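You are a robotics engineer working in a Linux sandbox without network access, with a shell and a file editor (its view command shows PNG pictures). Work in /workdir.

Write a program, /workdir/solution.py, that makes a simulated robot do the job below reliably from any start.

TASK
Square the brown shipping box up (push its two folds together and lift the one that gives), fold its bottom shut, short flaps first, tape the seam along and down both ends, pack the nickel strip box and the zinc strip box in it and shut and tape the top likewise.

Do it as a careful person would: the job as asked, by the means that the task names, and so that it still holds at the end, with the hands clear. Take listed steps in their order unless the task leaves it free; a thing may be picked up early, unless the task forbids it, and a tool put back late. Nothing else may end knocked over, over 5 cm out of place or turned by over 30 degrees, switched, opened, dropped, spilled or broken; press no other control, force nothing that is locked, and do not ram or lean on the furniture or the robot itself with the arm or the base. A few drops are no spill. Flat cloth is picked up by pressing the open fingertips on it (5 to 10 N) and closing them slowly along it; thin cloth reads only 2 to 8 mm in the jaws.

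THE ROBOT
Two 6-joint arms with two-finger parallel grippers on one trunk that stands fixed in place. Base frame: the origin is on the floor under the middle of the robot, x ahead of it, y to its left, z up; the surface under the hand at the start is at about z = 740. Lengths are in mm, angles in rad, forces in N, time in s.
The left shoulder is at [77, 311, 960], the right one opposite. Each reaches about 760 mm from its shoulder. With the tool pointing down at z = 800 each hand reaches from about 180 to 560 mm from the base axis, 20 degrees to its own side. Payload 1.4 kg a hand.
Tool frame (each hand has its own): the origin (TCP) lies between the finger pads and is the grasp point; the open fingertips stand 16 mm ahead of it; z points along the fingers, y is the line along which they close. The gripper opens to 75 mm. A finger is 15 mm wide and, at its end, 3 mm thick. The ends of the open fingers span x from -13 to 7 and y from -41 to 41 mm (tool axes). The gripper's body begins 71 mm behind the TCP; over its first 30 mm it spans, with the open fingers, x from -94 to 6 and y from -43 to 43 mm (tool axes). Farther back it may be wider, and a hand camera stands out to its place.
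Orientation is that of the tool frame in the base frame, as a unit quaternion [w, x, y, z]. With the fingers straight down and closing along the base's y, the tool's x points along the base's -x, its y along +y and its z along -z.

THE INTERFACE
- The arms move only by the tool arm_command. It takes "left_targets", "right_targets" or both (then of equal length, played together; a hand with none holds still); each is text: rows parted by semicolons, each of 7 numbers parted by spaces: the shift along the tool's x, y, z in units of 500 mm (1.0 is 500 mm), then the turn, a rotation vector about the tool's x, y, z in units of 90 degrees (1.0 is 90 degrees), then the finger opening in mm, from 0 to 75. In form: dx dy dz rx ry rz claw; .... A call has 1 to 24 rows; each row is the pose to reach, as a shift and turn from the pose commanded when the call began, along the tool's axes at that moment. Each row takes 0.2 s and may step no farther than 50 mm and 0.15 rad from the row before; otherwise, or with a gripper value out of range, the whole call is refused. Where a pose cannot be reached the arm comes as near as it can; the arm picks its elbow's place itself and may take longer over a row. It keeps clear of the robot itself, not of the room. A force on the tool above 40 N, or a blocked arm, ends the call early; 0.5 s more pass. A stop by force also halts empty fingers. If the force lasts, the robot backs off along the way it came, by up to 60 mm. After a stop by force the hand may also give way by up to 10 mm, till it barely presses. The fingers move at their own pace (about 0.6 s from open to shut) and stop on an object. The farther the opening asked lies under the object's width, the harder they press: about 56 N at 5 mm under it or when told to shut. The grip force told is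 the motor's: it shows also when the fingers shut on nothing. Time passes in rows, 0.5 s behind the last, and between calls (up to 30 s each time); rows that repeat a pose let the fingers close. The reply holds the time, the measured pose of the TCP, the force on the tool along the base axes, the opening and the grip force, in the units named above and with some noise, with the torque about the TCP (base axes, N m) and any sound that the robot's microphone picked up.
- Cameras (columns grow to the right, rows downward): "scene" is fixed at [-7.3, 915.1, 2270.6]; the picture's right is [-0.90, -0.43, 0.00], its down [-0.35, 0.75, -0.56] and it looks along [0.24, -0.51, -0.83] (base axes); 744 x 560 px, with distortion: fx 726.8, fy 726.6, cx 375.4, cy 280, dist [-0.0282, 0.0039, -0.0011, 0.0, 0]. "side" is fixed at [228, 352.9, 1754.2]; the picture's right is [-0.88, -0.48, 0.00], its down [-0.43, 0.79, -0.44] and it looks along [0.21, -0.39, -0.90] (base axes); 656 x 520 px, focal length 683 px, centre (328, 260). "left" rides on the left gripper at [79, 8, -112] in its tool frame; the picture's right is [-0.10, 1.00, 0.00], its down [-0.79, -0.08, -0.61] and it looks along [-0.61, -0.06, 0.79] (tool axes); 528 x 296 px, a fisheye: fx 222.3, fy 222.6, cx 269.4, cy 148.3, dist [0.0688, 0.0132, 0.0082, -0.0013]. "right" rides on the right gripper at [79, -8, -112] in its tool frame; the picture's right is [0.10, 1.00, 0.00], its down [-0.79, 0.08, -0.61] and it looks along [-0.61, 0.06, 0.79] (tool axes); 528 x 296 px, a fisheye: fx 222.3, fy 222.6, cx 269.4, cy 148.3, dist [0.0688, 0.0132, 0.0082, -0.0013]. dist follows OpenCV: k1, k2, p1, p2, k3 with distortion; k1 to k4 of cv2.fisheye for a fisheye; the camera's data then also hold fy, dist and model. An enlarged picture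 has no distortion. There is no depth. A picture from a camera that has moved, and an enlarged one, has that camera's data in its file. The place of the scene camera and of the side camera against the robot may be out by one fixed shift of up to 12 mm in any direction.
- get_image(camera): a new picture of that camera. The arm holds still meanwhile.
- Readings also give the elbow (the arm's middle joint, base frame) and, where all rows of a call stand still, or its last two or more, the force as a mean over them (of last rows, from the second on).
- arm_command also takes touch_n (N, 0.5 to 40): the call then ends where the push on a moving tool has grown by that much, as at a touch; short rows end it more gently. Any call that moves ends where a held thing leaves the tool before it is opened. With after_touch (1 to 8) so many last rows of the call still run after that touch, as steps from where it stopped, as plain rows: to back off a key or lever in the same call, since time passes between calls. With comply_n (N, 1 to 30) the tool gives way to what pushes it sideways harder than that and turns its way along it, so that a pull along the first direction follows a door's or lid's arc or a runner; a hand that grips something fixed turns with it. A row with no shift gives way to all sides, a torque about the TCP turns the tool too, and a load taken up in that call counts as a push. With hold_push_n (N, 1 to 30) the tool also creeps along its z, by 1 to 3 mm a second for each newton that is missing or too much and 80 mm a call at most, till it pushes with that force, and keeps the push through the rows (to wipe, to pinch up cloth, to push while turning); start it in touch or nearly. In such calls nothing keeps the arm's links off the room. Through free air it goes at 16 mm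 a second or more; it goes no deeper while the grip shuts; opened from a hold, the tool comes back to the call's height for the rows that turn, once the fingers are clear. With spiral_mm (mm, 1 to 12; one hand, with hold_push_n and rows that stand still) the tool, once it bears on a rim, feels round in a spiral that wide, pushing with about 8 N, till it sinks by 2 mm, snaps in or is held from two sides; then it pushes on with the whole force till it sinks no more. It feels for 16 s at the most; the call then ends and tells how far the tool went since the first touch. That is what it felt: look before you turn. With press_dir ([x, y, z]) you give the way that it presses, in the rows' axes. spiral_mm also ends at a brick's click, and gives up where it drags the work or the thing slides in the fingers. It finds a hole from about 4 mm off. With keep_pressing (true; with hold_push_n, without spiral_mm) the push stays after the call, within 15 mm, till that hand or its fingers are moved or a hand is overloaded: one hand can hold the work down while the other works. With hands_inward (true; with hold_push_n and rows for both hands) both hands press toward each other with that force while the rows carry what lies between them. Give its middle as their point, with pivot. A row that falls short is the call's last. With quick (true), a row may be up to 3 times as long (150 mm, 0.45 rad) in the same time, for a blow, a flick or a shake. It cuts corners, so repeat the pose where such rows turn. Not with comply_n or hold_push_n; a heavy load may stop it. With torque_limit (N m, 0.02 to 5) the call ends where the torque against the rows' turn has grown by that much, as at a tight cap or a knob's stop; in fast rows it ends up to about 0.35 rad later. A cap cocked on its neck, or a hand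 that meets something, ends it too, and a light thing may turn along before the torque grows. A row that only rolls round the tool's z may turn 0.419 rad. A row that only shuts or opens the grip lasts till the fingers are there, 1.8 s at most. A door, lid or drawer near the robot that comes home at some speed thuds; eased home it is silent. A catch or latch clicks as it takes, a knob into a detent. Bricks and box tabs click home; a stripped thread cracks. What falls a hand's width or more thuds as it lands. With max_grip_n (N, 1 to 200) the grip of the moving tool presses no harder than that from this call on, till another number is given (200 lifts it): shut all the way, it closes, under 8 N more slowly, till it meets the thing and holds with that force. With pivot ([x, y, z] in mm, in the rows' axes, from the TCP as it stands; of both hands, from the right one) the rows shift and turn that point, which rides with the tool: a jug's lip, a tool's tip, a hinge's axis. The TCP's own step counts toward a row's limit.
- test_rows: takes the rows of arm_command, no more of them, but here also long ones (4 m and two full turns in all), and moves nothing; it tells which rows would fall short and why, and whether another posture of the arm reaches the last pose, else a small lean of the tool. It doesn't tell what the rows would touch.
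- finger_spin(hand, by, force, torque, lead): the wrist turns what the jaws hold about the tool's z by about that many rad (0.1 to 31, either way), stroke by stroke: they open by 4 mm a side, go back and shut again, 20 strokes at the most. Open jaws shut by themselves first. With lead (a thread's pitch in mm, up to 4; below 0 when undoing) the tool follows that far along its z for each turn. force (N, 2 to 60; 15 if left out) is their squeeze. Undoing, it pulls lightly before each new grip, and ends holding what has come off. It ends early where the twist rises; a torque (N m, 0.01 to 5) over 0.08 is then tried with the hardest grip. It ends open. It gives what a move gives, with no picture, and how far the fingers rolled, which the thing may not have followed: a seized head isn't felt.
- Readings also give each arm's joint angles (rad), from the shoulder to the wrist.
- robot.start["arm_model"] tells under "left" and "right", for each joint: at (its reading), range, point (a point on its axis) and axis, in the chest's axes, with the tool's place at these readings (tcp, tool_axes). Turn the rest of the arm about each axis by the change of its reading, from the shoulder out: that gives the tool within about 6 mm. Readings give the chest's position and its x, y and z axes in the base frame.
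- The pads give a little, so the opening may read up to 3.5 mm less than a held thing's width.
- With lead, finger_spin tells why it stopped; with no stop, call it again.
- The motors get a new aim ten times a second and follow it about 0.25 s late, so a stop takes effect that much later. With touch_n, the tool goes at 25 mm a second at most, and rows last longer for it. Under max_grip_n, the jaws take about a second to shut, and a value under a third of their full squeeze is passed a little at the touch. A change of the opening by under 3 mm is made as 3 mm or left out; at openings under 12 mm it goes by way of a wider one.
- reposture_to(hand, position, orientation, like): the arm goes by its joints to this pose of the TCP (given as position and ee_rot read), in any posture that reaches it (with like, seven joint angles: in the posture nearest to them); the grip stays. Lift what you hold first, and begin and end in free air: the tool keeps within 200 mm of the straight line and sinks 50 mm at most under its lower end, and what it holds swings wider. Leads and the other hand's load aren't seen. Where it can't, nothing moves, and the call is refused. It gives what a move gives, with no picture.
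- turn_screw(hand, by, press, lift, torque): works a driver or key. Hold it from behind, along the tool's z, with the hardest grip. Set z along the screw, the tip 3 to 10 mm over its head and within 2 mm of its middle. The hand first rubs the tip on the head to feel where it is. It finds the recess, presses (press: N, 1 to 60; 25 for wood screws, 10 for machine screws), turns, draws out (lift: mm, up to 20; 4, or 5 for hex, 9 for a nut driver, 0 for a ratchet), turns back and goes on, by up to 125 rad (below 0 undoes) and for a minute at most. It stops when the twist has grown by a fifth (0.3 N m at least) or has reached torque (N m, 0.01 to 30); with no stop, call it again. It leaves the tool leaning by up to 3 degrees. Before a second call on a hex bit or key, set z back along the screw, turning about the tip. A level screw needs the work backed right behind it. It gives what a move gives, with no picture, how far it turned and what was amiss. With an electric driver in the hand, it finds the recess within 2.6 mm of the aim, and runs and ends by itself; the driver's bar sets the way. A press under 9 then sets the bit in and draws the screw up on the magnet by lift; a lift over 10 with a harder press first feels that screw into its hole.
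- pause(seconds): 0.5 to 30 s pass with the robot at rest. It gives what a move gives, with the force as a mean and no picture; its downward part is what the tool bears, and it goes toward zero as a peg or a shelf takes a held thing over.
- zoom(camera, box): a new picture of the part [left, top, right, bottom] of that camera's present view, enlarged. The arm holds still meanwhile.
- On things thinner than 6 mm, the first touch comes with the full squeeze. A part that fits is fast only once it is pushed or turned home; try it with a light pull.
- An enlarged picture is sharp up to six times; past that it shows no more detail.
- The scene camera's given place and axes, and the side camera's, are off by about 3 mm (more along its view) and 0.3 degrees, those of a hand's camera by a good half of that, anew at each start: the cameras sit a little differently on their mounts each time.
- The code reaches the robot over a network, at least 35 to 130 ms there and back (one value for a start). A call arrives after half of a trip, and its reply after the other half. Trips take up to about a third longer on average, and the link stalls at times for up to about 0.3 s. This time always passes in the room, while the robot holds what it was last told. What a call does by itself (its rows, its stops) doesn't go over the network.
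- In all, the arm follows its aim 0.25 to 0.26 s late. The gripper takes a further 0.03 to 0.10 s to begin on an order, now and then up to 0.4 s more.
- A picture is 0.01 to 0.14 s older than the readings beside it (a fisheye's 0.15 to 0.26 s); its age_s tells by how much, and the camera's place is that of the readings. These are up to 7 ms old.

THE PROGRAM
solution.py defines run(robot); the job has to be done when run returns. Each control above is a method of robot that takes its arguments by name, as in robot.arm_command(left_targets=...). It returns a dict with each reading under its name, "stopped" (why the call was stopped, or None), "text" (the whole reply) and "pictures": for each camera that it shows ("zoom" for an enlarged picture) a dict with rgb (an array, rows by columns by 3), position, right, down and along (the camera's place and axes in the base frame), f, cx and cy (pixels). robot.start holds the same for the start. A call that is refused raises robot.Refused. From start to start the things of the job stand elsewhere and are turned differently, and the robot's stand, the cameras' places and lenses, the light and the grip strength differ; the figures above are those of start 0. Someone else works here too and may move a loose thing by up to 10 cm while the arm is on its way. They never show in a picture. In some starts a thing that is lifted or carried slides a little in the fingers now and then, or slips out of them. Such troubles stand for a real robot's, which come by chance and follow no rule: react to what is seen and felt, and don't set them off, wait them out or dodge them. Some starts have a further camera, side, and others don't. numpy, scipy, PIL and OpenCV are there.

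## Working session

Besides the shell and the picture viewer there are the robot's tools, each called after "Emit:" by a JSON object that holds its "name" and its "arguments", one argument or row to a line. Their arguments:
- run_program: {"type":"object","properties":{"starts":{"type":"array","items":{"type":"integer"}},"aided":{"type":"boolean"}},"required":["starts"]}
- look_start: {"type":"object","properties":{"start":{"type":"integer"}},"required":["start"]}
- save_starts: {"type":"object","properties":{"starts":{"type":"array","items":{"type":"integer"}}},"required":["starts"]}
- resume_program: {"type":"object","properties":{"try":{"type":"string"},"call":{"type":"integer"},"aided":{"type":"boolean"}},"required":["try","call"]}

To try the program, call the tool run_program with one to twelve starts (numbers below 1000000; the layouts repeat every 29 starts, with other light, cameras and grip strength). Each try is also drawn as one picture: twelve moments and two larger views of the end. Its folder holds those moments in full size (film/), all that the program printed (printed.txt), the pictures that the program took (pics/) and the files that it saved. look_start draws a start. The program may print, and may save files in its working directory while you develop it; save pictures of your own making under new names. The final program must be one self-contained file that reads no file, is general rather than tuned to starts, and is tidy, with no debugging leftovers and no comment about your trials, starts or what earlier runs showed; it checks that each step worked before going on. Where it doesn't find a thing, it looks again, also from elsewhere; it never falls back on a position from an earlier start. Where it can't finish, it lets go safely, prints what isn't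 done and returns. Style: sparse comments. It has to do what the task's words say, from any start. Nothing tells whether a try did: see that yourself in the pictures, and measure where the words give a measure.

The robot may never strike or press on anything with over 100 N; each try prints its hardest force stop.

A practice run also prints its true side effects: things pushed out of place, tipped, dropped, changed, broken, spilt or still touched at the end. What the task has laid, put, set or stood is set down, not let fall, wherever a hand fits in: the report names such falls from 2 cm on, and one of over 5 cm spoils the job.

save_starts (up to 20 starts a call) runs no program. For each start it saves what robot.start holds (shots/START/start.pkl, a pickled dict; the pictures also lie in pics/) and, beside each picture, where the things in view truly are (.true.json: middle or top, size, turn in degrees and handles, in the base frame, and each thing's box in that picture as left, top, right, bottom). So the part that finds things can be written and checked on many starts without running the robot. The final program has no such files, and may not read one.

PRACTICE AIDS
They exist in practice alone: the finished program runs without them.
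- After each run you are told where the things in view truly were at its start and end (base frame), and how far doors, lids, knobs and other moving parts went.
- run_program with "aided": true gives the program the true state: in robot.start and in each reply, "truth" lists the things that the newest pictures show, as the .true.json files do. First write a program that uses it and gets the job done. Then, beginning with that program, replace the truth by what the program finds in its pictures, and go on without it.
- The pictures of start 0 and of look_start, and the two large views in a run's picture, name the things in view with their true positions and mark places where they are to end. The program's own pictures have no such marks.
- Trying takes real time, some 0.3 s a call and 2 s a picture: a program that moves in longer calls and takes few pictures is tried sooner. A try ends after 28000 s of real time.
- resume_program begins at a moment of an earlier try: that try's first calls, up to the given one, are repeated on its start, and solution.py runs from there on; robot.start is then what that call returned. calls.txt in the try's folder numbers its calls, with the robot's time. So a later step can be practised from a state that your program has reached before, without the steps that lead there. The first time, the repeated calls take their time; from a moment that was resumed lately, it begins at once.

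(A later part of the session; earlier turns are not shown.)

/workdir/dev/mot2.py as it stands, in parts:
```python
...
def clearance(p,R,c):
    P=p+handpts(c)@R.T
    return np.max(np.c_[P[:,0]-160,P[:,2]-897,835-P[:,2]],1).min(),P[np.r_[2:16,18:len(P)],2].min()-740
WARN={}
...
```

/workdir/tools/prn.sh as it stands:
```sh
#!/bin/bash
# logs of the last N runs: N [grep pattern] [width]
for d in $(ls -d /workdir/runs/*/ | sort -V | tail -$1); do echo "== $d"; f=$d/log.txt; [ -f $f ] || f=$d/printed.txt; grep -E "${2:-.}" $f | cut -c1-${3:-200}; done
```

```bash
cd /workdir; cat dev/steps.py; echo -----; cat dev/mot.py; echo ----; cat dev/geo.py
```

```text
from mot2 import *
CAMPOS={'left':V(79,8,-112),'right':V(79,-8,-112)}
RL=Rx(-35)@DOWN;RR=Rx(38)@DOWN;GR=7;aL=(0,-2.5,16);aR=(0,GR/2+2.5,16);a0=(0,2.5,16)
def pop(b,x,yl):
    L,R=b.L,b.R;hR=7
    b.move(left=T((x,yl,790),RL,0,0*Z,aL),right=T((x,yl-350,790),RR,0,0*Z,a0))
    b.move(left=T((x,yl,743),RL,0,-2*Z,aL),right=T((x,yl-350,743),RR,0,-2*Z,a0),step=15,hold=2)
    zt=tipof(R,a0)[2];yl=tipof(L,aL)[1]
    b.move(right=[T((x,yl-348,zt+5),RR,0,0*Z,a0),T((x,yl-324,zt+4),RR,0,0*Z,a0)],step=5)
    yc=tipof(R,a0)[1]
    b.move(right=T((x,yc-6,756),RR,0,0*Z,a0))
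    b.move(right=T((x,yc-6,756),RR,GR,0*Z,aR),hold=4)
    b.move(right=T((x,yc-2,738+hR),RR,GR,-2*Z,aR),step=5,hold=2)
    b.move(right=T((x,yc,738+hR),RR,GR,(0,8,0),aR),left=W(F=(0,-6,-2)))
    print('seat',tipof(R,aR)[1]-yc)
    b.move(right=T((x,yc,738+hR+28),RR,GR,None,aR),step=5)
    b.move(left=W(F=(0,-18,-2)),right=W(F=(0,18,-1.8)),hold=2)
    return yc+135
def arcpt(x,yf,th):
    t=D(th);d=V(0,-np.cos(t),np.sin(t));n=V(0,-np.sin(t),-np.cos(t))
    s=min(18,max(0,th-20)*.4)
    u=d if th>69 else V(0,-np.cos(D(69)),np.sin(D(69)))
    return V(x,yf,742)+135*d-s*u+min(3,s/3)*n
def ori(sg,g,psi):
    d=V(np.sin(D(psi)),0,-np.cos(D(psi)));z=V(0,sg*np.cos(D(g)),0)+np.sin(D(g))*d;y=-np.cross(Y,d)
    return np.c_[np.cross(y,z),y,z]
def flip(b,c0,c1,zmid,look,F=8,lean=50):
    L,R=b.L,b.R;RLf=Rx(-lean)@DOWN;aT=(-6,0,15);hw=[103]
    def pose(c,ps,out,f): return T(c+(hw[0]+out)*Y,RLf,0,-f*Y,aL),T(c-(hw[0]+out)*Y,ori(1,30,ps),56,f*Y,aT)
    def go(seq,**k):
        P=[pose(*s) for s in seq];return b.move(left=[p[0] for p in P],right=[p[1] for p in P],**k)
    l,r=pose(c0+60*Z,55,50,0)
    b.move(left=l);jmove(b,R,r['p'],r['R'],D(V(0,40,150,-60,30,85)),c=56)
    go([(c0,55,25,0),(c0,55,5,0)],step=20)
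    go([(c0,55,-4,0),(c0,55,-4,F)],step=4,hold=2);look()
    hw[0]=(tipof(L,aL)[1]-tipof(R,aT)[1])/2;print('hw',hw)
    seq=[]
    for a in range(0,91,10):
        u=a/90;c=c0+(c1-c0)*u;c[2]=max(c[2]+10,zmid(a));seq.append((c,55-a,0,F))
    go(seq[:2],step=15);look();go(seq[2:5],step=15);look();go(seq[5:],step=15);look()
    go([(c1,-35,0,F)],step=5,hold=2);look()
    go([(c1,-35,0,0),(c1,-35,25,0)],step=8);look()
def boxpose(b):
    for k in list(b.truth):
        if 'wall' in k: del b.truth[k]
    b.pic('side');b.pic('scene');b.angles()
    l,r=V(*b.truth['box left wall']['centre']),V(*b.truth['box right wall']['centre'])
    u=unit((l-r)*[1,1,0]);u*=np.sign(u[1]);yaw=np.degrees(np.arctan2(-u[0],u[1]))
    print('   box',(l+r)/2,yaw)
    return (l+r)/2,yaw
def flip2(b,c0,yaw,c1,zc,F=8,p0=55):
    L,R=b.L,b.R;aT=(6,0,15);hw=[103]
    def pose(c,yw,ps,out,f):
        Q=Rz(yw);u=Q@Y
        return T(c+(hw[0]+out)*u,Q@Rx(-50)@DOWN,0,-f*u,aL),T(c-(hw[0]+out)*u,Q@ori(1,30,ps),56,f*u,aT)
    def go(seq,**k):
        P=[pose(*s) for s in seq];return b.move(left=[p[0] for p in P],right=[p[1] for p in P],**k)
    span=lambda:np.linalg.norm(tipof(L,aL)-tipof(R,aT))
    l,r=pose(c0+60*Z,yaw,p0,50,0)
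    b.move(left=l);jmove(b,R,r['p'],r['R'],D(V(0,40,150,-60,30,85)),c=56)
    go([(c0,yaw,p0,25,0),(c0,yaw,p0,5,0)],step=20)
    go([(c0,yaw,p0,-6,0),(c0,yaw,p0,-6,F)],step=4,hold=2)
    hw[0]=span()/2;print('hw',hw)
    up=V(c0[0],c0[1],zc);up1=V(c1[0],c1[1],zc)
    seq=[(up,yaw,p0,0,F)]+[(up+(up1-up)*a/90,yaw*(1-a/90),p0-a,0,F) for a in (5,15,30,45,60,75,90)]+[(c1,0,p0-90,0,F)]
    ok=True
    for s in seq:
        go([s],step=5,turn=.05);print('   span',span()-2*hw[0])
        if span()<2*hw[0]-8: ok=False;break
    c,yw,ps=s[:3]
    go([(c,yw,ps,0,0),(c,yw,ps,35,0)],step=5)
    go([(V(c[0],c[1],900),yw,ps,50,0)])
    return ok
def standup(b,c,yaw,c1,yaw1,look=lambda:0):
    R=b.R;Q=Rz(yaw);piv=V(c[0],c[1],740)+Q@V(115.5,-15,0)
    def Rp(p,yw): return Rz(yw)@aim((np.cos(D(p)),0,-np.sin(D(p))),-Y)
    sg=np.sign(-Rp(55,0)[2,1])
    def hook(a,p,depth,gap,off=(0,0,0)): return T(piv+Q@(Ry(a)@V(-231,0,143)+off),Rp(p,yaw),gap,at=(0,sg*gap/2,16-depth))
    b.move(right=hook(0,60,0,75,(-20,0,70)))
    b.move(right=[hook(0,55,15,75,(-15,0,0)),hook(0,40,48,75,(-4,0,-3))],step=15);look()
    b.move(right=[hook(a,40-a,50,g) for a,g in((5,60),(10,45),(15,28),(20,12))],step=10);look()
    b.move(right=W(c=0),hold=4);look()
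    E0=piv+Q@Ry(20)@V(-231,0,143);m0=E0+Q@Ry(20)@V(115.5,15,-71.5)
    def carry(a,m,yw,lift):
        m=V(m[0],m[1],740+lift+73*np.cos(D(a))+115.5*np.sin(D(a)))
        return T(m+Rz(yw)@Ry(a)@V(-115.5,-15,71.5),Rp(a,yw),0,at=(0,0,16-50))
    b.move(right=[carry(20,m0,yaw,12)]+[carry(a,m0+(c1-m0)*(a-20)/70,yaw+(yaw1-yaw)*max(0,a-40)/50,15) for a in range(30,91,10)],step=20);look()
    b.move(right=carry(90,c1,yaw1,-1),step=5,hold=2);look()
    b.move(right=W(c=40),hold=3);b.move(right=W(R.gp+65*Z,Rz(30)@Ry(-14)@Rz(-30)@R.gR));look()
def standing(b):
    b.pic('side');b.pic('scene');b.angles();t=b.truth
    l,r=V(*t['box left wall']['centre']),V(*t['box right wall']['centre'])
    u=unit((l-r)*[1,1,0]);u*=np.sign(u@V(1,1,0));c=(l+r)/2;c[2]=901
    print('   box',c,np.degrees(np.arctan2(u[1],u[0])));return c,u
def flap(c,o,hw,r,th,lean,F=0,side=0,xs=1):
    H=c+o*hw+side*np.cross(Z,o);t=D(th);d=Z*np.cos(t)-o*np.sin(t);n=o*np.cos(t)+Z*np.sin(t)
    z=-Z*np.cos(D(lean))-o*np.sin(D(lean))
    return T(H+r*d+3*n,aim(z,o if xs==1 else xs),0,-F*n,(0,0,15))
def fl(c,o,hw,r,th,lean,F=0,dx=-35,pitch=0,gap=0):
    s=np.cross(Z,o);s*=np.sign(s[0]);H=c+o*hw+dx*s;t=D(th);d=Z*np.cos(t)-o*np.sin(t);n=o*np.cos(t)+Z*np.sin(t)
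    z=(-Z*np.cos(D(lean))-o*np.sin(D(lean)))*np.cos(D(pitch))+s*np.sin(D(pitch))
    return T(H+r*d+3*n,aim(z,-s),gap,-F*n,(0,0,14))
def turnbox(b,c,u,c1,top=972):
    R=b.R;yaw=np.degrees(np.arctan2(-u[0],u[1]))
    def pose(m,yw,dz,g=None,p=0): return T(V(m[0],m[1],top-45+dz)+Rz(yw)@V(-72,0,0),Ry(-p)@Rz(yw)@aim(-Z,-Y),g)
    b.move(right=[pose(c,yaw,62,45),pose(c,yaw,0)],step=20,hold=2);b.move(right=W(c=0),hold=4)
    b.move(right=[pose(c,yaw,12)]+[pose(c+(c1-c)*k/6,yaw+(-90-yaw)*k/6,12) for k in range(1,7)]+[pose(c1,-90,-1)],step=15,hold=2)
    b.move(right=W(c=40),hold=3);b.move(right=pose(c1,-90,62,None,15))
RP=Rz(-35)@Ry(-25)@DOWN
aP=(0,0,16)
PARKR=T((280,-350,980),Ry(-10)@DOWN,0);PARKL=T((280,300,980),Ry(-10)@DOWN,0)
BETA=35
GRT=Ry(-BETA)@DOWN;GP=V(-195,33.5,-8);GAT=GRT.T@-GP
def takegun(b):
    R=b.R;g=b.truth['red tape gun'];G=Rz(g['yaw']);C=V(*g['centre'])+G@V(141.5,-50.5,0);P=C+G@GP
    b.move(right=[W(P-G@GRT[:,2]*90,G@GRT,60)]);b.move(right=W(P),step=15,hold=2)
    b.move(right=W(c=0),hold=4)
    R.mass=.45;R.com=GRT.T@(V(-110,55,0)-GP)
    b.move(right=W(P+180*Z),step=15,hold=2)
    return P,G
def gunpose(c,u,s,z,al,F=(0,0),dy=0):
    psi=np.degrees(np.arctan2(-u[1],-u[0]))
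    return T(c-u*s+Z*z+dy*np.cross(Z,u),gunR(psi,al)@GRT,at=GAT,F=-u*F[0]-Z*F[1])
def across(c,u,s,y,z,F=0,lean=55,yaw=0):
    v=np.cross(Z,u);R=Rz(yaw)@aim(-Z*np.cos(D(lean))-v*np.sin(D(lean)),-u)
    return T(c-u*s+v*y+Z*z,R,0,-F*Z,(0,-2.5,15))
def longflaps(b,c,u,look):
    L,R=b.L,b.R;v=np.cross(Z,u)
    def P(sg,*s): return fl(c,sg*v,72,*s,dx=0,pitch=10)
    def go(seq,**k): b.move(left=[P(1,*s) for s in seq],right=[P(-1,*s) for s in seq],**k)
    prog=lambda:72-(tipof(L)-tipof(R))@v/2
    go([(95,-35,45,0)]);go([(68,-25,45,0),(64,-10,45,0)],step=15)
    go([(62,0,45,0),(62,15,45,5),(62,22,45,7)],step=6,hold=3);print('   prog',prog())
    if prog()<20:
        go([(60,20,45,12)],step=6,hold=3)
        for k in range(60):
            if prog()>27 or DRY: break
            b.call('pause',seconds=4)
        print('   waited',4*k,prog())
    go([(60,35,45,7),(58,45,45,7),(55,60,45,6),(52,75,45,6),(50,90,45,7)],step=6);b.call('pause',seconds=12);look()
    m=(tipof(L)+tipof(R))/2;c=c+v*((m-c)@v);print('   seam',c);t=c+2*Z
    b.move(left=[P(1,54,a,45,0) for a in(70,45)]+[across(t,u,70,10,62),across(t,u,70,-9,52)],step=15)
    b.move(left=[across(t,u,70,-9,30,0),across(t,u,70,-9,10,4),across(t,u,70,-9,0,9)],step=8,hold=2);look()
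    b.move(right=[W(F=0*Z),P(-1,70,45,45,0)],left=W(F=-13*Z),step=15);b.move(right=PARKR);look()
    return t
def closedbox(b):
    t=b.truth['box'];u=Rz(t['yaw'])@X;v=np.cross(Z,u);c=V(*t['centre'])
    k=np.sign(v@(V(*b.truth['box back wall']['centre'])-c));c=c+72*k*v;c[2]+=48;return c,u*np.sign(u[0])
def gunlook(b,p=1):
    b.pic('side');c,u=closedbox(b)
    if p:
        b.pic('left');b.zoomat('side',c+40*u,300)
    b.angles();P,G=trueroller(b);v=np.cross(Z,u);M=np.array([-u,v,Z])
    print('     roller s,y,z true',ii(M@(P-c)),'read',ii(M@(tipof(b.R,GAT)-c)),'axis',ii(np.degrees(M@G[:,2])[[0,2]]),'al %.0f'%np.degrees(np.arctan2(-G[2,0],G[:,0]@u)),{k:v for k,v in b.r.items() if 'sound' in k or 'heard' in k})
def actual(h):
    _,_,A,P=h.chain.fk(h.qd,True);J=np.cross(A,h.gp+h.gR@h.at-P)
    C=J.T@(J/KP[:,None])/1000
    return h.F-np.linalg.solve(C,tipof(h,h.at)-h.gp-h.gR@h.at)
class Gun:
    def __init__(s,b,c,u): s.b,s.c,s.u=b,c,u;s.v=np.cross(Z,u);s.M=np.array([-u,s.v,Z]);s.dF=np.zeros(3)
    def pos(s): return s.M@(tipof(s.b.R,GAT)-s.c)
    def go(s,x,z,al,ang=None,Fn=4,pull=3,y=0,gain=.7,hold=1):
        R=s.b.R;w=gunpose(s.c,s.u,x,z,al,dy=y)
        if ang is None: w['F']=np.zeros(3);s.dF[:]=0
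        else:
            n=-s.u*np.cos(D(ang))-Z*np.sin(D(ang));t=Z*np.cos(D(ang))-s.u*np.sin(D(ang))
            w['F']=n*Fn+t*(pull+s.dF[0])+s.v*s.dF[1]
        v,s.b.verbose=s.b.verbose,False;r=s.b.move(right=w,step=7,hold=hold);s.b.verbose=v
        F=actual(R)
        if ang is not None:
            s.dF[:2]=np.clip(s.dF[:2]+gain*V((F-R.F)@t,(F-R.F)@s.v),-4,4)
        print(s.b.n,'goal',ii((x,y,z)),'at',ii(s.pos()),'F',(s.M@F).round(1),'dF',s.dF[:2].round(1),r.get('heard') or '',r['stopped'] or '',[v[:70] for k,v in r.items() if 'reach' in k] or '')
-----
from geo import *
import time
np.set_printoptions(precision=2,suppress=True,linewidth=170)
X,Y,Z=np.eye(3)
DOWN=np.diag([-1.,1,-1])
D=np.radians
def V(*a): return np.array(a,float)
def Rz(d): return rot(Z,D(d))
def Rx(d): return rot(X,D(d))
def Ry(d): return rot(Y,D(d))
MODEL=pickle.load(open('/workdir/shots/0/start.pkl','rb'))['arm_model']
def ii(v): return '('+','.join('%.0f'%a for a in v)+')'
class Hand:
    def __init__(s,name,r):
        s.name=name;s.chain=Chain(MODEL[name]);s.read(r);s.sync();s.claw=float(np.clip(round(s.gap),0,75))
        if r[name+'_grasp_force']>5: s.claw=0.
    def read(s,r):
        n=s.name;s.p=V(*r[n+'_position']);s.R=q2R(r[n+'_ee_rot']);s.q=V(*r[n+'_joint angles'])[[0,1,3,4,5,6]]
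        s.f=V(*r.get(n+'_mean force',r[n+'_force']));s.tq=V(*r[n+'_torque']);s.gap=r[n+'_finger_gap'];s.grip=r[n+'_grasp_force']
    def sync(s): s.cp=s.p.copy();s.cR=s.R.copy()
    def __str__(s):
        return f"{s.name[0]} p{ii(s.p)} dp{ii(s.p-s.cp)} dR{ii(np.degrees(rv(s.R@s.cR.T)))} f{ii(s.f)} gap{s.gap:.0f} q{ii(np.degrees(s.q))}"
class Bot:
    def __init__(s,robot):
        s.robot=robot;s.r=robot.start;s.L=Hand('left',s.r);s.R=Hand('right',s.r);s.truth={};s.n=0;s.take(s.r);s.cams=dict(s.r.get('pictures',{}));s.verbose=True
    def take(s,r):
        if 'left_position' in r: s.r=r;s.L.read(r);s.R.read(r)
        for t in r.get('truth',[]): s.truth[t['name'].replace('brown shipping ','')]=t
        return r
    def call(s,name,**k):
        s.n+=1;return s.take(getattr(s.robot,name)(**k))
    def pic(s,cam):
        s.cams[cam]=s.call('get_image',camera=cam)['pictures'][cam];return s.cams[cam]
    def zoom(s,cam,box): return s.call('zoom',camera=cam,box=[float(b) for b in box])['pictures']['zoom']
    def zoomat(s,cam,P,size):
        c=s.cams[cam];u=project(c,P)[0];h=size/2*c['f']/np.linalg.norm(P-c['position'])
        H,W=c['rgb'].shape[:2];h=min(h,H/2);w=min(h*W/H,W/2);u=np.clip(u,[w,h],[W-w,H-h])
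        return s.zoom(cam,[max(0,u[0]-w),max(0,u[1]-h),min(W,u[0]+w),min(H,u[1]+h)])
    def repost(s,h,p,R,q=None):
        k={} if q is None else {'like':[float(v) for v in np.insert(q,2,0)]}
        r=s.call('reposture_to',hand=h.name,position=[float(v) for v in p],orientation=[float(v) for v in R2q(R)],**k)
        h.cp=V(*p);h.cR=R.copy()
        if s.verbose: print(s.n,'repost',r['stopped'],h)
    def move(s,left=None,right=None,step=40,turn=0.12,hold=0,tag='',**k):
        paths={h:(w if isinstance(w,list) else [w]) for h,w in((s.L,left),(s.R,right)) if w is not None}
        m=max(len(w) for w in paths.values());rows={h:[] for h in paths};cur={h:(h.cp,h.cR,h.claw) for h in paths}
        for i in range(m):
            nx={};n=1
            for h,w in paths.items():
                t=tuple(w[min(i,len(w)-1)])+(None,None);t=[cur[h][j] if t[j] is None else t[j] for j in range(3)];t[0]=V(*t[0]);nx[h]=t
                n=max(n,int(np.ceil(np.linalg.norm(t[0]-cur[h][0])/step-1e-6)),int(np.ceil(np.linalg.norm(rv(t[1]@cur[h][1].T))/turn-1e-6)))
            for h in paths:
                a,b=cur[h],nx[h];w=rv(b[1]@a[1].T)
                for j in range(1,n+1): rows[h].append((a[0]+(b[0]-a[0])*j/n,Rot.from_rotvec(w*j/n).as_matrix()@a[1],b[2]))
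            cur=nx
        for h in rows:
            q=h.q
            for p,R,c in rows[h]:
                q,e,a=h.chain.ik(p,R,q)
                if e>2 or a>.02: print('   UNREACHABLE',h.name,p,'%.0f %.2f'%(e,a),q);break
            rows[h]+=[rows[h][-1]]*hold
        N=len(next(iter(rows.values())));per=int(np.ceil(N/np.ceil(N/24)))
        for i in range(0,N,per):
            a={}
            for h in rows:
                a[h.name+'_targets']='; '.join(' '.join('%.5f'%v for v in np.r_[h.cR.T@(p-h.cp)/500,rv(h.cR.T@R)/(np.pi/2),c]) for p,R,c in rows[h][i:i+per])
            t0=time.time();r=s.call('arm_command',**a,**k)
            for h in rows: h.cp,h.cR,h.claw=rows[h][i:i+per][-1]
            if s.verbose:
                ex={a:b for a,b in r.items() if not a.startswith(('left','right','chest')) and a not in('text','truth','pictures','stopped','t')}
                print(s.n,tag,*[str(h) for h in rows],(r['stopped'] or '')[:80],str(ex)[:150] if ex else '')
            if r['stopped']:
                for h in rows: h.sync()
                return r
        return r
    def show(s,*names):
        for k,t in s.truth.items():
            if not names or any(n in k for n in names): print('   T',k,{a:b for a,b in t.items() if a in('centre','yaw','tilt','now','handles','foot_top_z')})
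    def angles(s):
        g=lambda n:s.truth.get('box '+n,{}).get('now',np.nan)
        t=s.truth['box']
        print('   A wall %.0f/%.0f'%(g('left wall'),g('right wall')),*[e[0].upper()+' '+' '.join('%s%.0f'%(k[0],g(k+' '+e+' flap')) for k in('left','right','front','back')) for e in('bottom','top')],t['centre'],t['yaw'],t['tilt'])
def tip(p,R,c=None): return (V(*p)-16*R[:,2],R,c)
def aim(z,xhint):
    z=unit(z);x=unit(np.asarray(xhint,float)-z*np.dot(xhint,z));return np.c_[x,np.cross(z,x),z]
import builtins,os
def quiet():
    if not os.environ.get('DRY'): sys.stdout=open('log.txt','w',buffering=1)
import sys
----
import numpy as np, cv2, json, pickle
from scipy.spatial.transform import Rotation as Rot
def unit(v):
    v=np.asarray(v,float); return v/np.linalg.norm(v)
def rot(axis,a): return Rot.from_rotvec(unit(axis)*a).as_matrix()
def q2R(q): return Rot.from_quat([q[1],q[2],q[3],q[0]]).as_matrix()
def R2q(R):
    x,y,z,w=Rot.from_matrix(R).as_quat(); return [w,x,y,z]
def rv(R): return Rot.from_matrix(R).as_rotvec()
def camR(c): return np.array([c['right'],c['down'],c['along']],float)
def project(c,P):
    P=np.atleast_2d(np.asarray(P,float))
    X=(P-np.asarray(c['position']))@camR(c).T
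    f=c['f'];fy=c.get('fy',f)
    if c.get('model')=='fisheye':
        r=np.hypot(X[:,0],X[:,1])+1e-9; th=np.arctan2(r,X[:,2]);k=c['dist']
        d=th*(1+k[0]*th**2+k[1]*th**4+k[2]*th**6+k[3]*th**8)
        x=X[:,0]/r*d;y=X[:,1]/r*d
    else:
        x=X[:,0]/X[:,2];y=X[:,1]/X[:,2]
        if c.get('dist') is not None:
            k1,k2,p1,p2,k3=c['dist'];r2=x*x+y*y;s=1+k1*r2+k2*r2**2+k3*r2**3
            x,y=x*s+2*p1*x*y+p2*(r2+2*x*x),y*s+p1*(r2+2*y*y)+2*p2*x*y
    return np.c_[x*f+c['cx'],y*fy+c['cy']]
def rays(c,uv):
    uv=np.atleast_2d(np.asarray(uv,float));f=c['f'];fy=c.get('fy',f)
    x=(uv[:,0]-c['cx'])/f;y=(uv[:,1]-c['cy'])/fy
    if c.get('model')=='fisheye':
        d=np.hypot(x,y)+1e-9;k=c['dist'];th=d.copy()
        for _ in range(12):
            th-=(th*(1+k[0]*th**2+k[1]*th**4+k[2]*th**6+k[3]*th**8)-d)/(1+3*k[0]*th**2+5*k[1]*th**4+7*k[2]*th**6+9*k[3]*th**8)
        D=np.c_[x/d*np.sin(th),y/d*np.sin(th),np.cos(th)]
    else:
        if c.get('dist') is not None:
            u=cv2.undistortPoints(np.c_[x,y].reshape(-1,1,2),np.eye(3),np.array(c['dist'],float)).reshape(-1,2);x,y=u.T
        D=np.c_[x,y,np.ones_like(x)];D/=np.linalg.norm(D,axis=1,keepdims=True)
    return D@camR(c)
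def onz(c,uv,z):
    D=rays(c,uv);p=np.asarray(c['position'],float)
    return p+D*((z-p[2])/D[:,2])[:,None]
def load(path):
    c=json.load(open(path.replace('.png','.json')));c['rgb']=cv2.imread(path)[:,:,::-1].copy();return c
def topview(c,z,x0=50,x1=950,y0=-750,y1=450,s=1.0):
    xs=np.arange(x1,x0,-s);ys=np.arange(y1,y0,-s)
    X,Y=np.meshgrid(xs,ys,indexing='ij')
    uv=project(c,np.c_[X.ravel(),Y.ravel(),np.full(X.size,z)]).astype(np.float32)
    return cv2.remap(c['rgb'],uv[:,0].reshape(X.shape),uv[:,1].reshape(X.shape),cv2.INTER_LINEAR)
class Chain:
    def __init__(s,m):
        k=[0,1,3,4,5,6]
        s.at=np.array(m['at'])[k];s.ax=np.array([unit(m['axis'][i]) for i in k]);s.pt=np.array(m['point'])[k]+[0,0,960]
        s.lo,s.hi=np.array(m['range'])[k].T
        s.p=np.array(m['tcp'])+[0,0,960];U,_,V=np.linalg.svd(np.array(m['tool_axes']).T);s.R=U@V
    def fk(s,q,full=False):
        R=np.eye(3);t=np.zeros(3);A=[];P=[]
        for i in range(6):
            A.append(R@s.ax[i]);P.append(R@s.pt[i]+t)
            Ri=cv2.Rodrigues(s.ax[i]*(q[i]-s.at[i]))[0]
            t=R@(s.pt[i]-Ri@s.pt[i])+t;R=R@Ri
        p=R@s.p+t;R=R@s.R
        return (p,R,np.array(A),np.array(P)) if full else (p,R)
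    def ik(s,p,R,q0,it=80):
        def err(q):
            pp,RR,A,P=s.fk(q,True)
            return np.r_[(p-pp)/200,rv(R@RR.T)],np.r_[np.cross(A,pp-P).T/200,A.T]
        lo=s.lo.copy();lo[2]=.2
        q=np.clip(np.array(q0,float),lo,s.hi);e,J=err(q);lam=1e-3
        for _ in range(it):
            if np.abs(e).max()<1e-4 or lam>30:break
            g=J.T@e;Jf=J*~(((q<=lo)&(g<0))|((q>=s.hi)&(g>0)))
            d=np.linalg.solve(Jf.T@Jf+lam*np.eye(6),Jf.T@e)
            q1=np.clip(q+d*min(1,.4/(np.abs(d).max()+1e-12)),lo,s.hi);e1,J1=err(q1)
            if e1@e1<e@e*.9999: q,e,J,lam=q1,e1,J1,max(lam/3,1e-4)
            else: lam*=8
        return q,np.linalg.norm(e[:3])*200,np.linalg.norm(e[3:])
```

```bash
cd /workdir; sed -i 's/return np.max(np.c_\[P\[:,0\]-160,P\[:,2\]-897,835-P\[:,2\]\],1).min()/return np.max(np.c_[P[:,0]-160,P[:,2]-897,835-P[:,2],abs(P[:,1])-420],1).min()/' dev/mot2.py; python3 tools/dry.py | grep -E '!|rror'; cat tools/dry.py tools/lg.sh tools/zs.sh tools/two.sh
```

```text
  ! 190 CLIPPED right x1 1 (151,-113,1035) (41,-89,162,32,80,116)
  ! 191 CLIPPED right x3 2 (151,-113,1020) (38,-90,164,31,76,113)
  ! 191 UNREACHABLE right x1 3 (151,-113,1020) 0.01 (39,-88,164,37,73,116)
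  ! 192 UNREACHABLE right x3 6 (151,-113,1005) 0.03 (37,-88,166,35,70,114)
  ! 192 CLIPPED right x3 2 (151,-113,1005) (36,-90,167,29,74,111)
  ! 193 UNREACHABLE right x3 9 (151,-113,990) 0.04 (35,-88,169,34,68,113)
  ! 193 CLIPPED right x3 2 (151,-113,990) (33,-90,169,26,74,109)
  ! 194 UNREACHABLE right x1 5 (156,-114,994) 0.03 (33,-88,169,34,66,114)
  ! 194 CLIPPED right x2 2 (160,-114,998) (30,-90,165,27,72,112)
import os,sys;os.environ['DRY']='1';sys.path[:0]=['/workdir/dev','/workdir']
from mot2 import *
class Dry:
    dry=1;Refused=Exception
    def attach(s,b): s.b=b;s.start=dict(b.r);s.start.pop('truth',None)
    def reply(s):
        r={'stopped':None,'t':0,'text':''}
        for h in(s.b.L,s.b.R):
            p,R=h.chain.fk(h.qd);n=h.name
            r.update({n+'_position':p,n+'_ee_rot':R2q(R),n+'_joint angles':np.insert(h.qd,2,0),n+'_force':[0,0,0],n+'_torque':[0,0,0],n+'_finger_gap':h.claw,n+'_grasp_force':0})
        return r
    def arm_command(s,**k): return s.reply()
    def pause(s,**k): return s.reply()
    def get_image(s,camera): return {'pictures':{camera:s.b.cams.get(camera)}}
    def zoom(s,**k): return {'pictures':{'zoom':None}}
import solution
solution.run(Dry())
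#!/bin/bash
# compact log of the last run: skip [max]
/workdir/tools/prn.sh 1 . 400 | grep -v '   T ' | tail -n +${1:-1} | sed 's/ q([^)]*)//g; s/ eR([^)]*)//g; s/\.0\b//g; s/ gap0//g; s/-0\b/0/g' | cut -c1-170 | head -${2:-50}
#!/bin/bash
# montage of the last run's pictures: cols scale [pattern] [skip]
cd /workdir; d=${RUN:-$(ls -d runs/*/ | sort -V | tail -1)}; python3 tools/mont.py view/b.png ${1:-4} ${2:-0.62} $(ls $d/pics/*_${3:-zoom}.png | sort -V | tail -n +${4:-1} | head -${5:-24})
#!/bin/bash
# montage of two cameras of the last run: camA scaleA camB scaleB cols
cd /workdir; tools/zs.sh ${5:-4} $4 $3; cp view/b.png view/c.png; tools/zs.sh ${5:-4} $2 $1; python3 -c "
import cv2,numpy as np
a=cv2.imread('view/b.png');c=cv2.imread('view/c.png');w=max(a.shape[1],c.shape[1]);p=lambda i:np.pad(i,((0,0),(0,w-i.shape[1]),(0,0)));cv2.imwrite('view/b.png',np.vstack([p(a),p(c)]))"
```

Emit:
{"name": "resume_program", "arguments": {
  "try": "053_start26",
  "call": 157,
  "aided": true
}}

```text
start 26: the program ran to its end; ended at 401 s after 63 calls; force stops 0; side effects: ct carton back bottom is still touched; ct carton front bottom is still touched; picture: runs/054_start26/film.png
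truly, at the start (base frame, mm): brown shipping box middle [350.0, -105.0, 742.0], turned -90.0 degrees; nickel strip box middle [361.0, 136.0, 758.0], turned 115.0 degrees; brown shipping box inside top [310.0, -105.0, 813.0], turned -90.0 degrees; zinc strip box middle [473.0, 180.0, 758.0], turned 133.0 degrees; brown shipping box left bottom flap middle [273.0, -75.0, 748.0], turned to 0.0 degrees (shut 90.0, open 0.0); brown shipping box front bottom flap middle [269.0, -105.0, 742.0], turned to 0.0 degrees (shut 90.0, open 0.0); brown shipping box left wall middle [350.0, -75.0, 748.0], turned to 2.0 degrees (shut 90.0, open 0.0); brown shipping box back bottom flap middle [269.0, -245.0, 751.0], turned to 0.0 degrees (shut 90.0, open 0.0); brown shipping box back wall middle [350.0, -245.0, 751.0], turned to 178.0 degrees (shut 90.0, open 0.0); brown shipping box left top flap middle [427.0, -75.0, 748.0], turned to 0.0 degrees (shut 90.0, open 0.0); brown shipping box front top flap middle [431.0, -105.0, 742.0], turned to 0.0 degrees (shut 90.0, open 0.0); brown shipping box right bottom flap middle [273.0, -275.0, 744.0], turned to -0.0 degrees (shut 90.0, open 0.0); brown shipping box right wall middle [350.0, -275.0, 744.0], turned to 2.0 degrees (shut 90.0, open 0.0); brown shipping box back top flap middle [431.0, -245.0, 751.0], turned to 0.0 degrees (shut 90.0, open 0.0); brown shipping box right top flap middle [428.0, -275.0, 744.0], turned to -0.0 degrees (shut 90.0, open 0.0); red tape gun middle [389.0, -488.0, 769.0], turned 5.0 degrees
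truly, at the end (base frame, mm): brown shipping box middle [478.0, -12.0, 856.0], turned 172.0 degrees; nickel strip box middle [246.0, 212.0, 758.0], turned 180.0 degrees; brown shipping box inside top [468.0, -84.0, 896.0], turned 172.0 degrees; zinc strip box middle [519.0, 223.0, 758.0], turned 179.0 degrees; brown shipping box right bottom flap middle [402.0, -75.0, 898.0], turned to 90.0 degrees (shut 90.0, open 0.0); brown shipping box right wall middle [367.0, -70.0, 856.0], turned to 89.9 degrees (shut 90.0, open 0.0); brown shipping box back bottom flap middle [463.0, -119.0, 902.0], turned to 90.3 degrees (shut 90.0, open 0.0); brown shipping box front bottom flap middle [473.0, -48.0, 906.0], turned to 83.5 degrees (shut 90.0, open 0.0); brown shipping box back wall middle [458.0, -155.0, 856.0], turned to 90.1 degrees (shut 90.0, open 0.0); brown shipping box left bottom flap middle [533.0, -93.0, 898.0], turned to 90.0 degrees (shut 90.0, open 0.0); brown shipping box right top flap middle [367.0, -70.0, 779.0], turned to -0.0 degrees (shut 90.0, open 0.0); brown shipping box back top flap middle [458.0, -155.0, 775.0], turned to -0.8 degrees (shut 90.0, open 0.0); brown shipping box front top flap middle [477.0, -16.0, 775.0], turned to 4.9 degrees (shut 90.0, open 0.0); brown shipping box left wall middle [569.0, -98.0, 856.0], turned to 89.9 degrees (shut 90.0, open 0.0); brown shipping box left top flap middle [569.0, -98.0, 779.0], turned to -0.0 degrees (shut 90.0, open 0.0); box leaflet middle [714.0, -135.0, 873.0], turned -90.0 degrees
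truly, parts that move: brown shipping box left bottom flap turns from 90 (shut) to 0 (open) degrees: 0 at the start, 0 to 90 on the way, 90 at the end; brown shipping box front bottom flap turns from 90 (shut) to 0 (open) degrees: 0 at the start, -1.2 to 90.3 on the way, 83.5 at the end; brown shipping box left wall turns from 90 (shut) to 0 (open) degrees: 2 at the start, 2 to 90.8 on the way, 89.9 at the end; brown shipping box back bottom flap turns from 90 (shut) to 0 (open) degrees: 0 at the start, -1.3 to 90.4 on the way, 90.3 at the end; brown shipping box back wall turns from 90 (shut) to 0 (open) degrees: 178 at the start, 89.2 to 178 on the way, 90.1 at the end; brown shipping box left top flap turns from 90 (shut) to 0 (open) degrees: 0 at the start, 0 to 0 on the way, -0 at the end; brown shipping box front top flap turns from 90 (shut) to 0 (open) degrees: 0 at the start, -4.6 to 4.9 on the way, 4.9 at the end; brown shipping box right bottom flap turns from 90 (shut) to 0 (open) degrees: -0 at the start, -0 to 90 on the way, 90 at the end
```

```bash
cd /workdir; tools/lg.sh 1 70; tools/two.sh zoom 0.6 left 0.75 4
```

```text
== /workdir/runs/054_start26/
158  r p(282,-512,832) e(-4,2,-3) f(0,1,2) gap60  
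159  r p(374,-543,797) e(37,-33,36) f(-4,1,13) gap60  
160  r p(381,-545,801) e(44,-35,40) f(-3,1,12)  
161  r p(355,-513,961) e(18,-4,20) f(0,0,-2)  
[ 398.98 -138.82  904.  ] [ 1.   0.07 0.  ]
163  r p(538,-136,1156) e(-1,4,34) f(-7,2,-4)  
164 goal (-135,0,-55) at (-145,18,-34) F [ 0.6 0.7 -3.1] dF [0. 0.]   
165 goal (-118,0,-55) at (-127,18,-35) F [ 0.5 0.8 -3. ] dF [0. 0.]   
166 goal (-116,0,-55) at (-69,23,-39) F [ 1.5 0.5 -3.4] dF [-2.3 0.3]   
167 goal (-116,0,-40) at (-70,23,-23) F [ 0.4 0.5 -3.2] dF [-4.  0.5]   
168 goal (-116,0,-25) at (-74,22,-3) F [ 0.5  0.1 -6.2] dF [-4.  0.1]   
169 goal (-116,0,-10) at (-73,21,11) F [ 0.5  0.3 -5.8] dF [-4.   0.2]   
170 goal (-116,0,0) at (-82,24,24) F [ 1.2  0.2 -5.8] dF [-4.   0.2]   
171 goal (-114,0,8) at (-90,15,11) F [ 0.4 0.8 -2.9] dF [-4.  0.5]   
172 goal (-110,0,12) at (-103,5,11) F [ 0.4 -1.3 -2.6] dF [-4.  -1.1]   
173 goal (-104,0,14) at (-120,-3,19) F [ 0.1 0.8 -3.3] dF [-3.3 0.9]   
   A wall 91/91 B l90 r90 f86 b90 T l0 r0 f1 b2 [404, -67, 856] 176 90
     roller s,y,z true (-215,-294,-141) read (-120,-3,19) axis (-4,57) al 1 {}
177 goal (-90,0,12) at (-91,-10,2) F [ 0.1 0.4 -3.6] dF [-3.  0.6]   
178 goal (-70,0,12) at (-66,-8,2) F [ 0.1 0.2 -3.7] dF [-2.9 0.3]   
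179 goal (-50,0,12) at (-44,-5,3) F [0.  0.1 -4. ] dF [-3.  0.2]   
180 goal (-30,0,12) at (-23,-4,3) F [0.  0.1 -3.9] dF [-3.  0.1]   
181 goal (-10,0,12) at (-2,-5,4) F [0.9  0.8 -5. ] dF [-3.6  0.5]   
   A wall 91/91 B l90 r90 f86 b90 T l0 r0 f1 b2 [404, -67, 856] 176 90
     roller s,y,z true (-215,-294,-141) read (-2,-5,4) axis (-4,57) al 1 {}
186  l p(400,-81,920) e(-3,-8,9) f(0,-2,14)  
   A wall 90/90 B l90 r90 f83 b90 T l0 r0 f5 b0 [477, -13, 856] 172 90
     roller s,y,z true (-175,-341,-141) read (58,-68,3) axis (-5,57) al 1 {}
190 goal (10,0,12) at (14,-2,7) F [0.8  0.7 -4.7] dF [-3.8  0.6]   
191 goal (30,0,12) at (35,-1,9) F [-1.9  1.6 -5.8] dF [-4.   1.3]   
192 goal (50,0,12) at (55,3,12) F [-2.2  1.7 -5.9] dF [-4.   1.6]   
193 goal (70,0,12) at (74,6,14) F [-1.4  1.1 -5.3] dF [-4.   1.2]   
194 goal (90,0,12) at (93,4,12) F [0.8  0.4 -4.6] dF [-3.8  0.6]   
195 goal (104,0,12) at (107,0,6) F [0.1 0.2 -4. ] dF [-3.3  0.1]   
196 goal (110,0,10) at (99,-2,28) F [-3.9  3.  -5.5] dF [-3.5  2.1]   
197 goal (114,0,6) at (94,13,64) F [-8.8  7.6 -9.5] dF [0.5  4. ]   
198 goal (116,0,0) at (104,22,49) F [-6.1  5.4 -7.7] dF [3.2 4. ]   
   A wall 90/90 B l90 r90 f83 b90 T l0 r0 f5 b-1 [477, -13, 856] 172 90
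     roller s,y,z true (-175,-341,-141) read (165,-49,49) axis (-5,57) al 1 {}
  ! 202 CLIPPED right x1 0 (151,-113,1035) (41,-88,163,34,75,118)
202 goal (116,0,-15) at (110,18,6) F [ 0.2 -1.1 -4.1] dF [1.8 0.4]   
  ! 203 CLIPPED right x3 1 (151,-113,1020) (38,-89,165,33,76,114)
  ! 203 UNREACHABLE right x1 3 (151,-113,1020) 0.01 (39,-88,164,37,73,116)
203 goal (116,0,-30) at (96,0,-9) F [ 0.  -1.4 -3.9] dF [ 1.1 0.9]   
  ! 204 UNREACHABLE right x3 6 (151,-113,1005) 0.03 (37,-88,166,35,70,114)
  ! 204 CLIPPED right x3 1 (151,-113,1005) (36,-89,167,32,75,112)
204 goal (116,0,-45) at (91,-10,-27) F [0.7 0.6 -3.9] dF [ 1.  0.7]   
  ! 205 UNREACHABLE right x3 9 (151,-113,990) 0.04 (35,-88,169,34,68,113)
  ! 205 CLIPPED right x3 1 (151,-113,990) (34,-89,170,30,72,111)
205 goal (116,0,-60) at (83,-12,-38) F [ 1.1 -1.2 -2.9] dF [ 0.2 -1.1]   
   A wall 90/90 B l90 r90 f84 b90 T l0 r0 f5 b-1 [477, -13, 856] 172 90
     roller s,y,z true (-175,-341,-140) read (142,-81,-38) axis (-5,57) al 1 {}
  ! 209 UNREACHABLE right x1 5 (156,-114,994) 0.03 (33,-88,169,34,66,114)
  ! 209 CLIPPED right x2 2 (160,-114,998) (30,-90,166,31,69,114)
209 goal (116,0,-60) at (72,-12,-19) F [-5.5  5.1 -8.6] dF [ 0.2 -1.1]   
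210 goal (116,0,-60) at (64,-11,-20) F [ -5.4   5.6 -10. ] dF [ 0.2 -1.1]   
211 goal (116,0,-60) at (54,-9,-22) F [-3.8  4.8 -9.9] dF [ 0.2 -1.1]   
212 goal (116,0,-60) at (49,-7,-27) F [-2.3  3.6 -9.1] dF [ 0.2 -1.1]   
   A wall 90/90 B l90 r90 f84 b90 T l0 r0 f5 b-1 [477, -13, 856] 172 90
     roller s,y,z true (-175,-341,-141) read (109,-74,-27) axis (-5,57) al 1 {}
216 goal (135,0,-50) at (105,11,-14) F [-2.7  4.7 -9.4] dF [0. 0.]   
217 goal (140,0,30) at (116,14,60) F [ 0.2  0.1 -3.8] dF [0. 0.]   
   A wall 90/90 B l90 r90 f84 b90 T l0 r0 f5 b-1 [478, -12, 856] 172 90
     roller s,y,z true (-175,-343,-141) read (177,-59,60) axis (-5,57) al 1 {}
```

View /workdir/view/b.png

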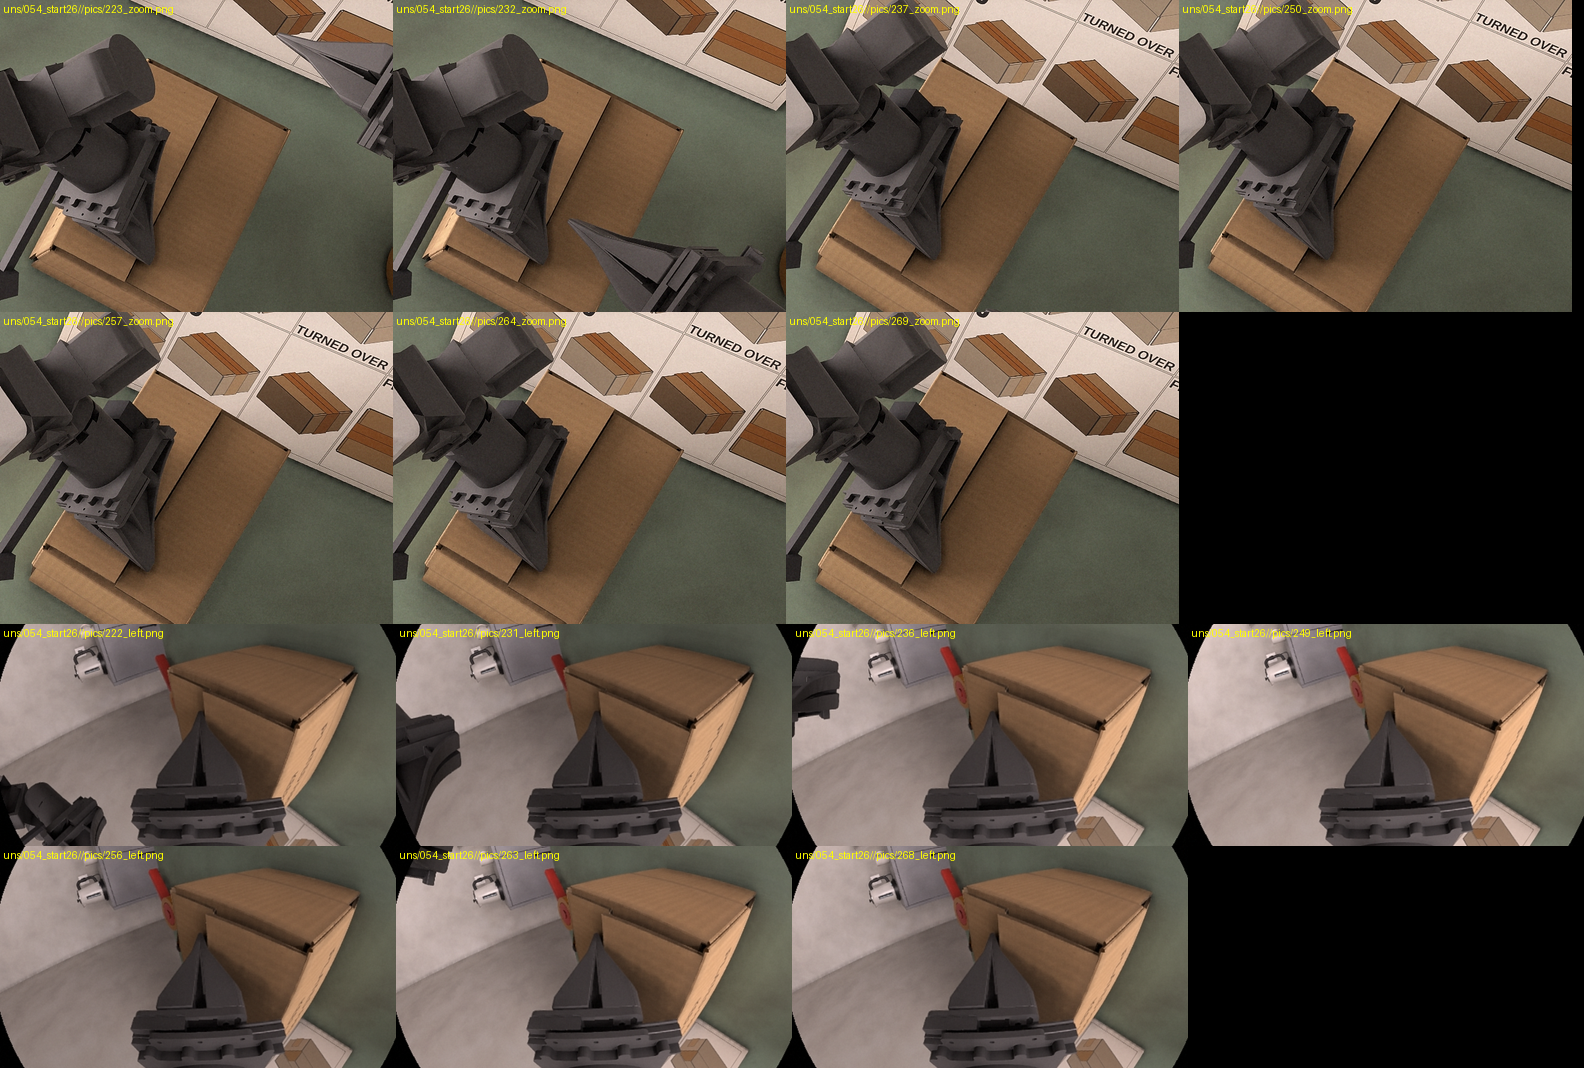

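```bash
cd /workdir; grep -E '^(158|159|160|161)' runs/054_start26/log.txt; grep -E '^(158|159|160|161)' runs/053_start26/log.txt; ls runs/054_start26 runs/054_start26/film; sed -n 155,163p runs/054_start26/calls.txt | cut -c1-200
```

```text
158  r p(282,-512,832) e(-4,2,-3) eR(1,1,-1) f(0,1,2) gap60 q(-53,7,135,18,61,-52)  
159  r p(374,-543,797) e(37,-33,36) eR(-8,-9,1) f(-4,1,13) gap60 q(-45,23,132,-10,63,-45)  
160  r p(381,-545,801) e(44,-35,40) eR(-8,-10,1) f(-3,1,12) gap0 q(-45,23,131,-12,62,-44)  
161  r p(355,-513,961) e(18,-4,20) eR(-2,-5,1) f(0,-0,-2) gap0 q(-44,1,113,36,62,-43)  
158  r p(312,-511,848) e(-2,0,0) eR(0,0,-0) f(-3,4,-0) gap60 q(-40,17,116,38,80,-44)  
159  r p(330,-504,761) e(-7,6,-0) eR(1,1,-0) f(-2,1,4) gap60 q(-37,31,119,21,80,-41)  
160  r p(334,-508,760) e(-3,1,-1) eR(-0,1,-1) f(-2,0,5) gap22 q(-37,31,119,19,81,-41)  
161  r p(339,-510,939) e(2,-1,-2) eR(-0,0,-1) f(0,-0,-7) gap22 q(-37,14,97,58,81,-40)  
runs/054_start26:
calls.txt
film
film.png
log.txt
pics
printed.txt
solution.py
states.pkl

runs/054_start26/film:
00_208s.png
01_224s.png
02_237s.png
03_251s.png
04_265s.png
05_283s.png
06_309s.png
07_326s.png
08_343s.png
09_362s.png
10_382s.png
11_401s.png
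155 317.0 s arm_command
156 319.4 s arm_command
157 319.5 s get_image
158 321.7 s arm_command
159 323.9 s arm_command
160 325.9 s arm_command
161 329.3 s arm_command
162 333.4 s arm_command
163 337.2 s arm_command
```

View /workdir/runs/054_start26/film.png

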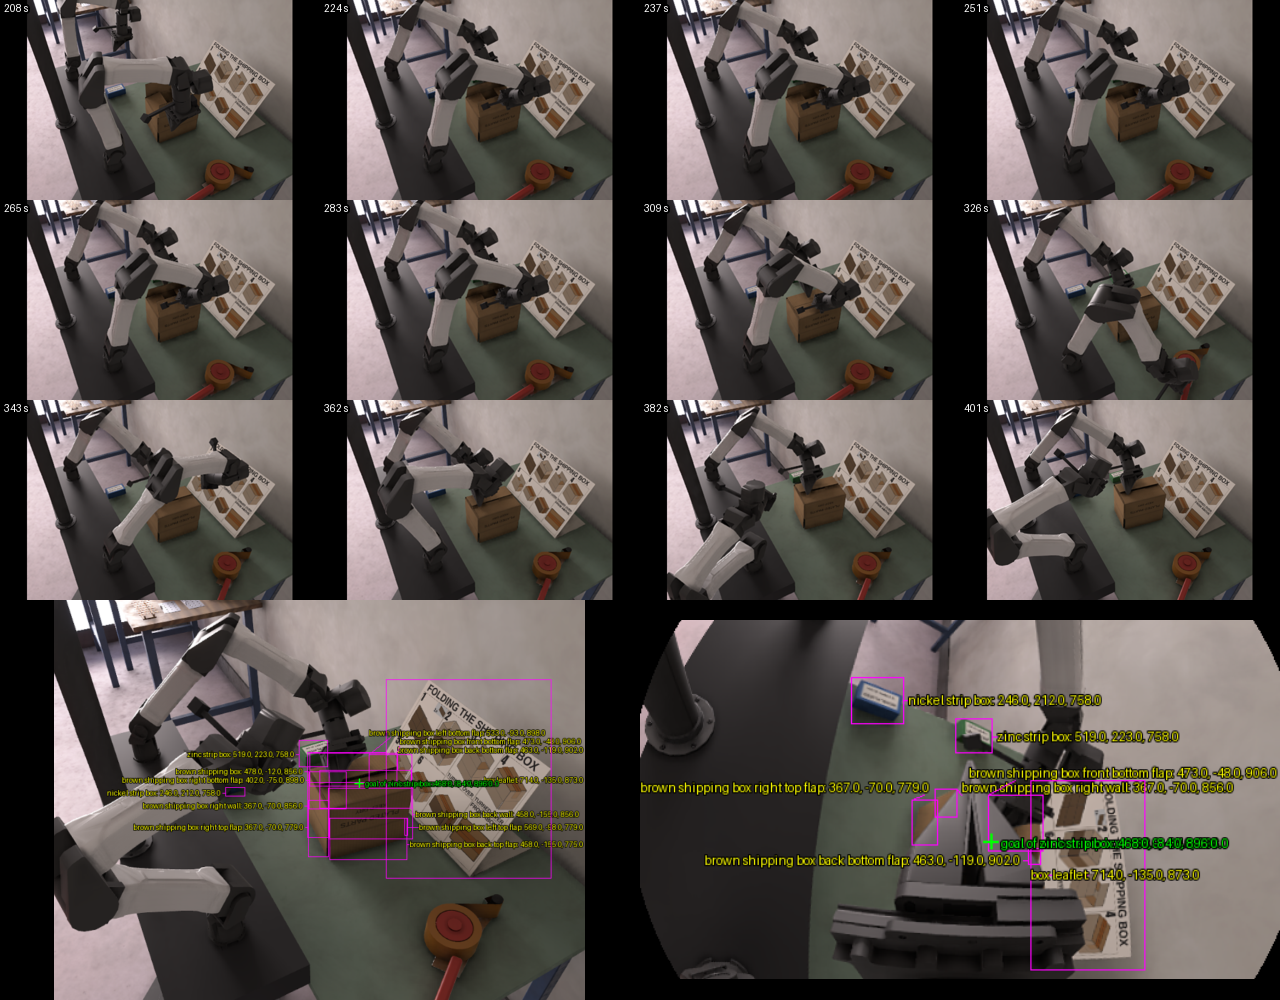

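```bash
cd /workdir; python3 -c "
import cv2
a=cv2.imread('runs/054_start26/film/07_326s.png');print(a.shape);h,w=a.shape[:2]
cv2.imwrite('view/b.png',cv2.resize(a[h//2:,w//6:],None,fx=2.5,fy=2.5,interpolation=cv2.INTER_CUBIC))"
```

```text
(400, 640, 3)
```

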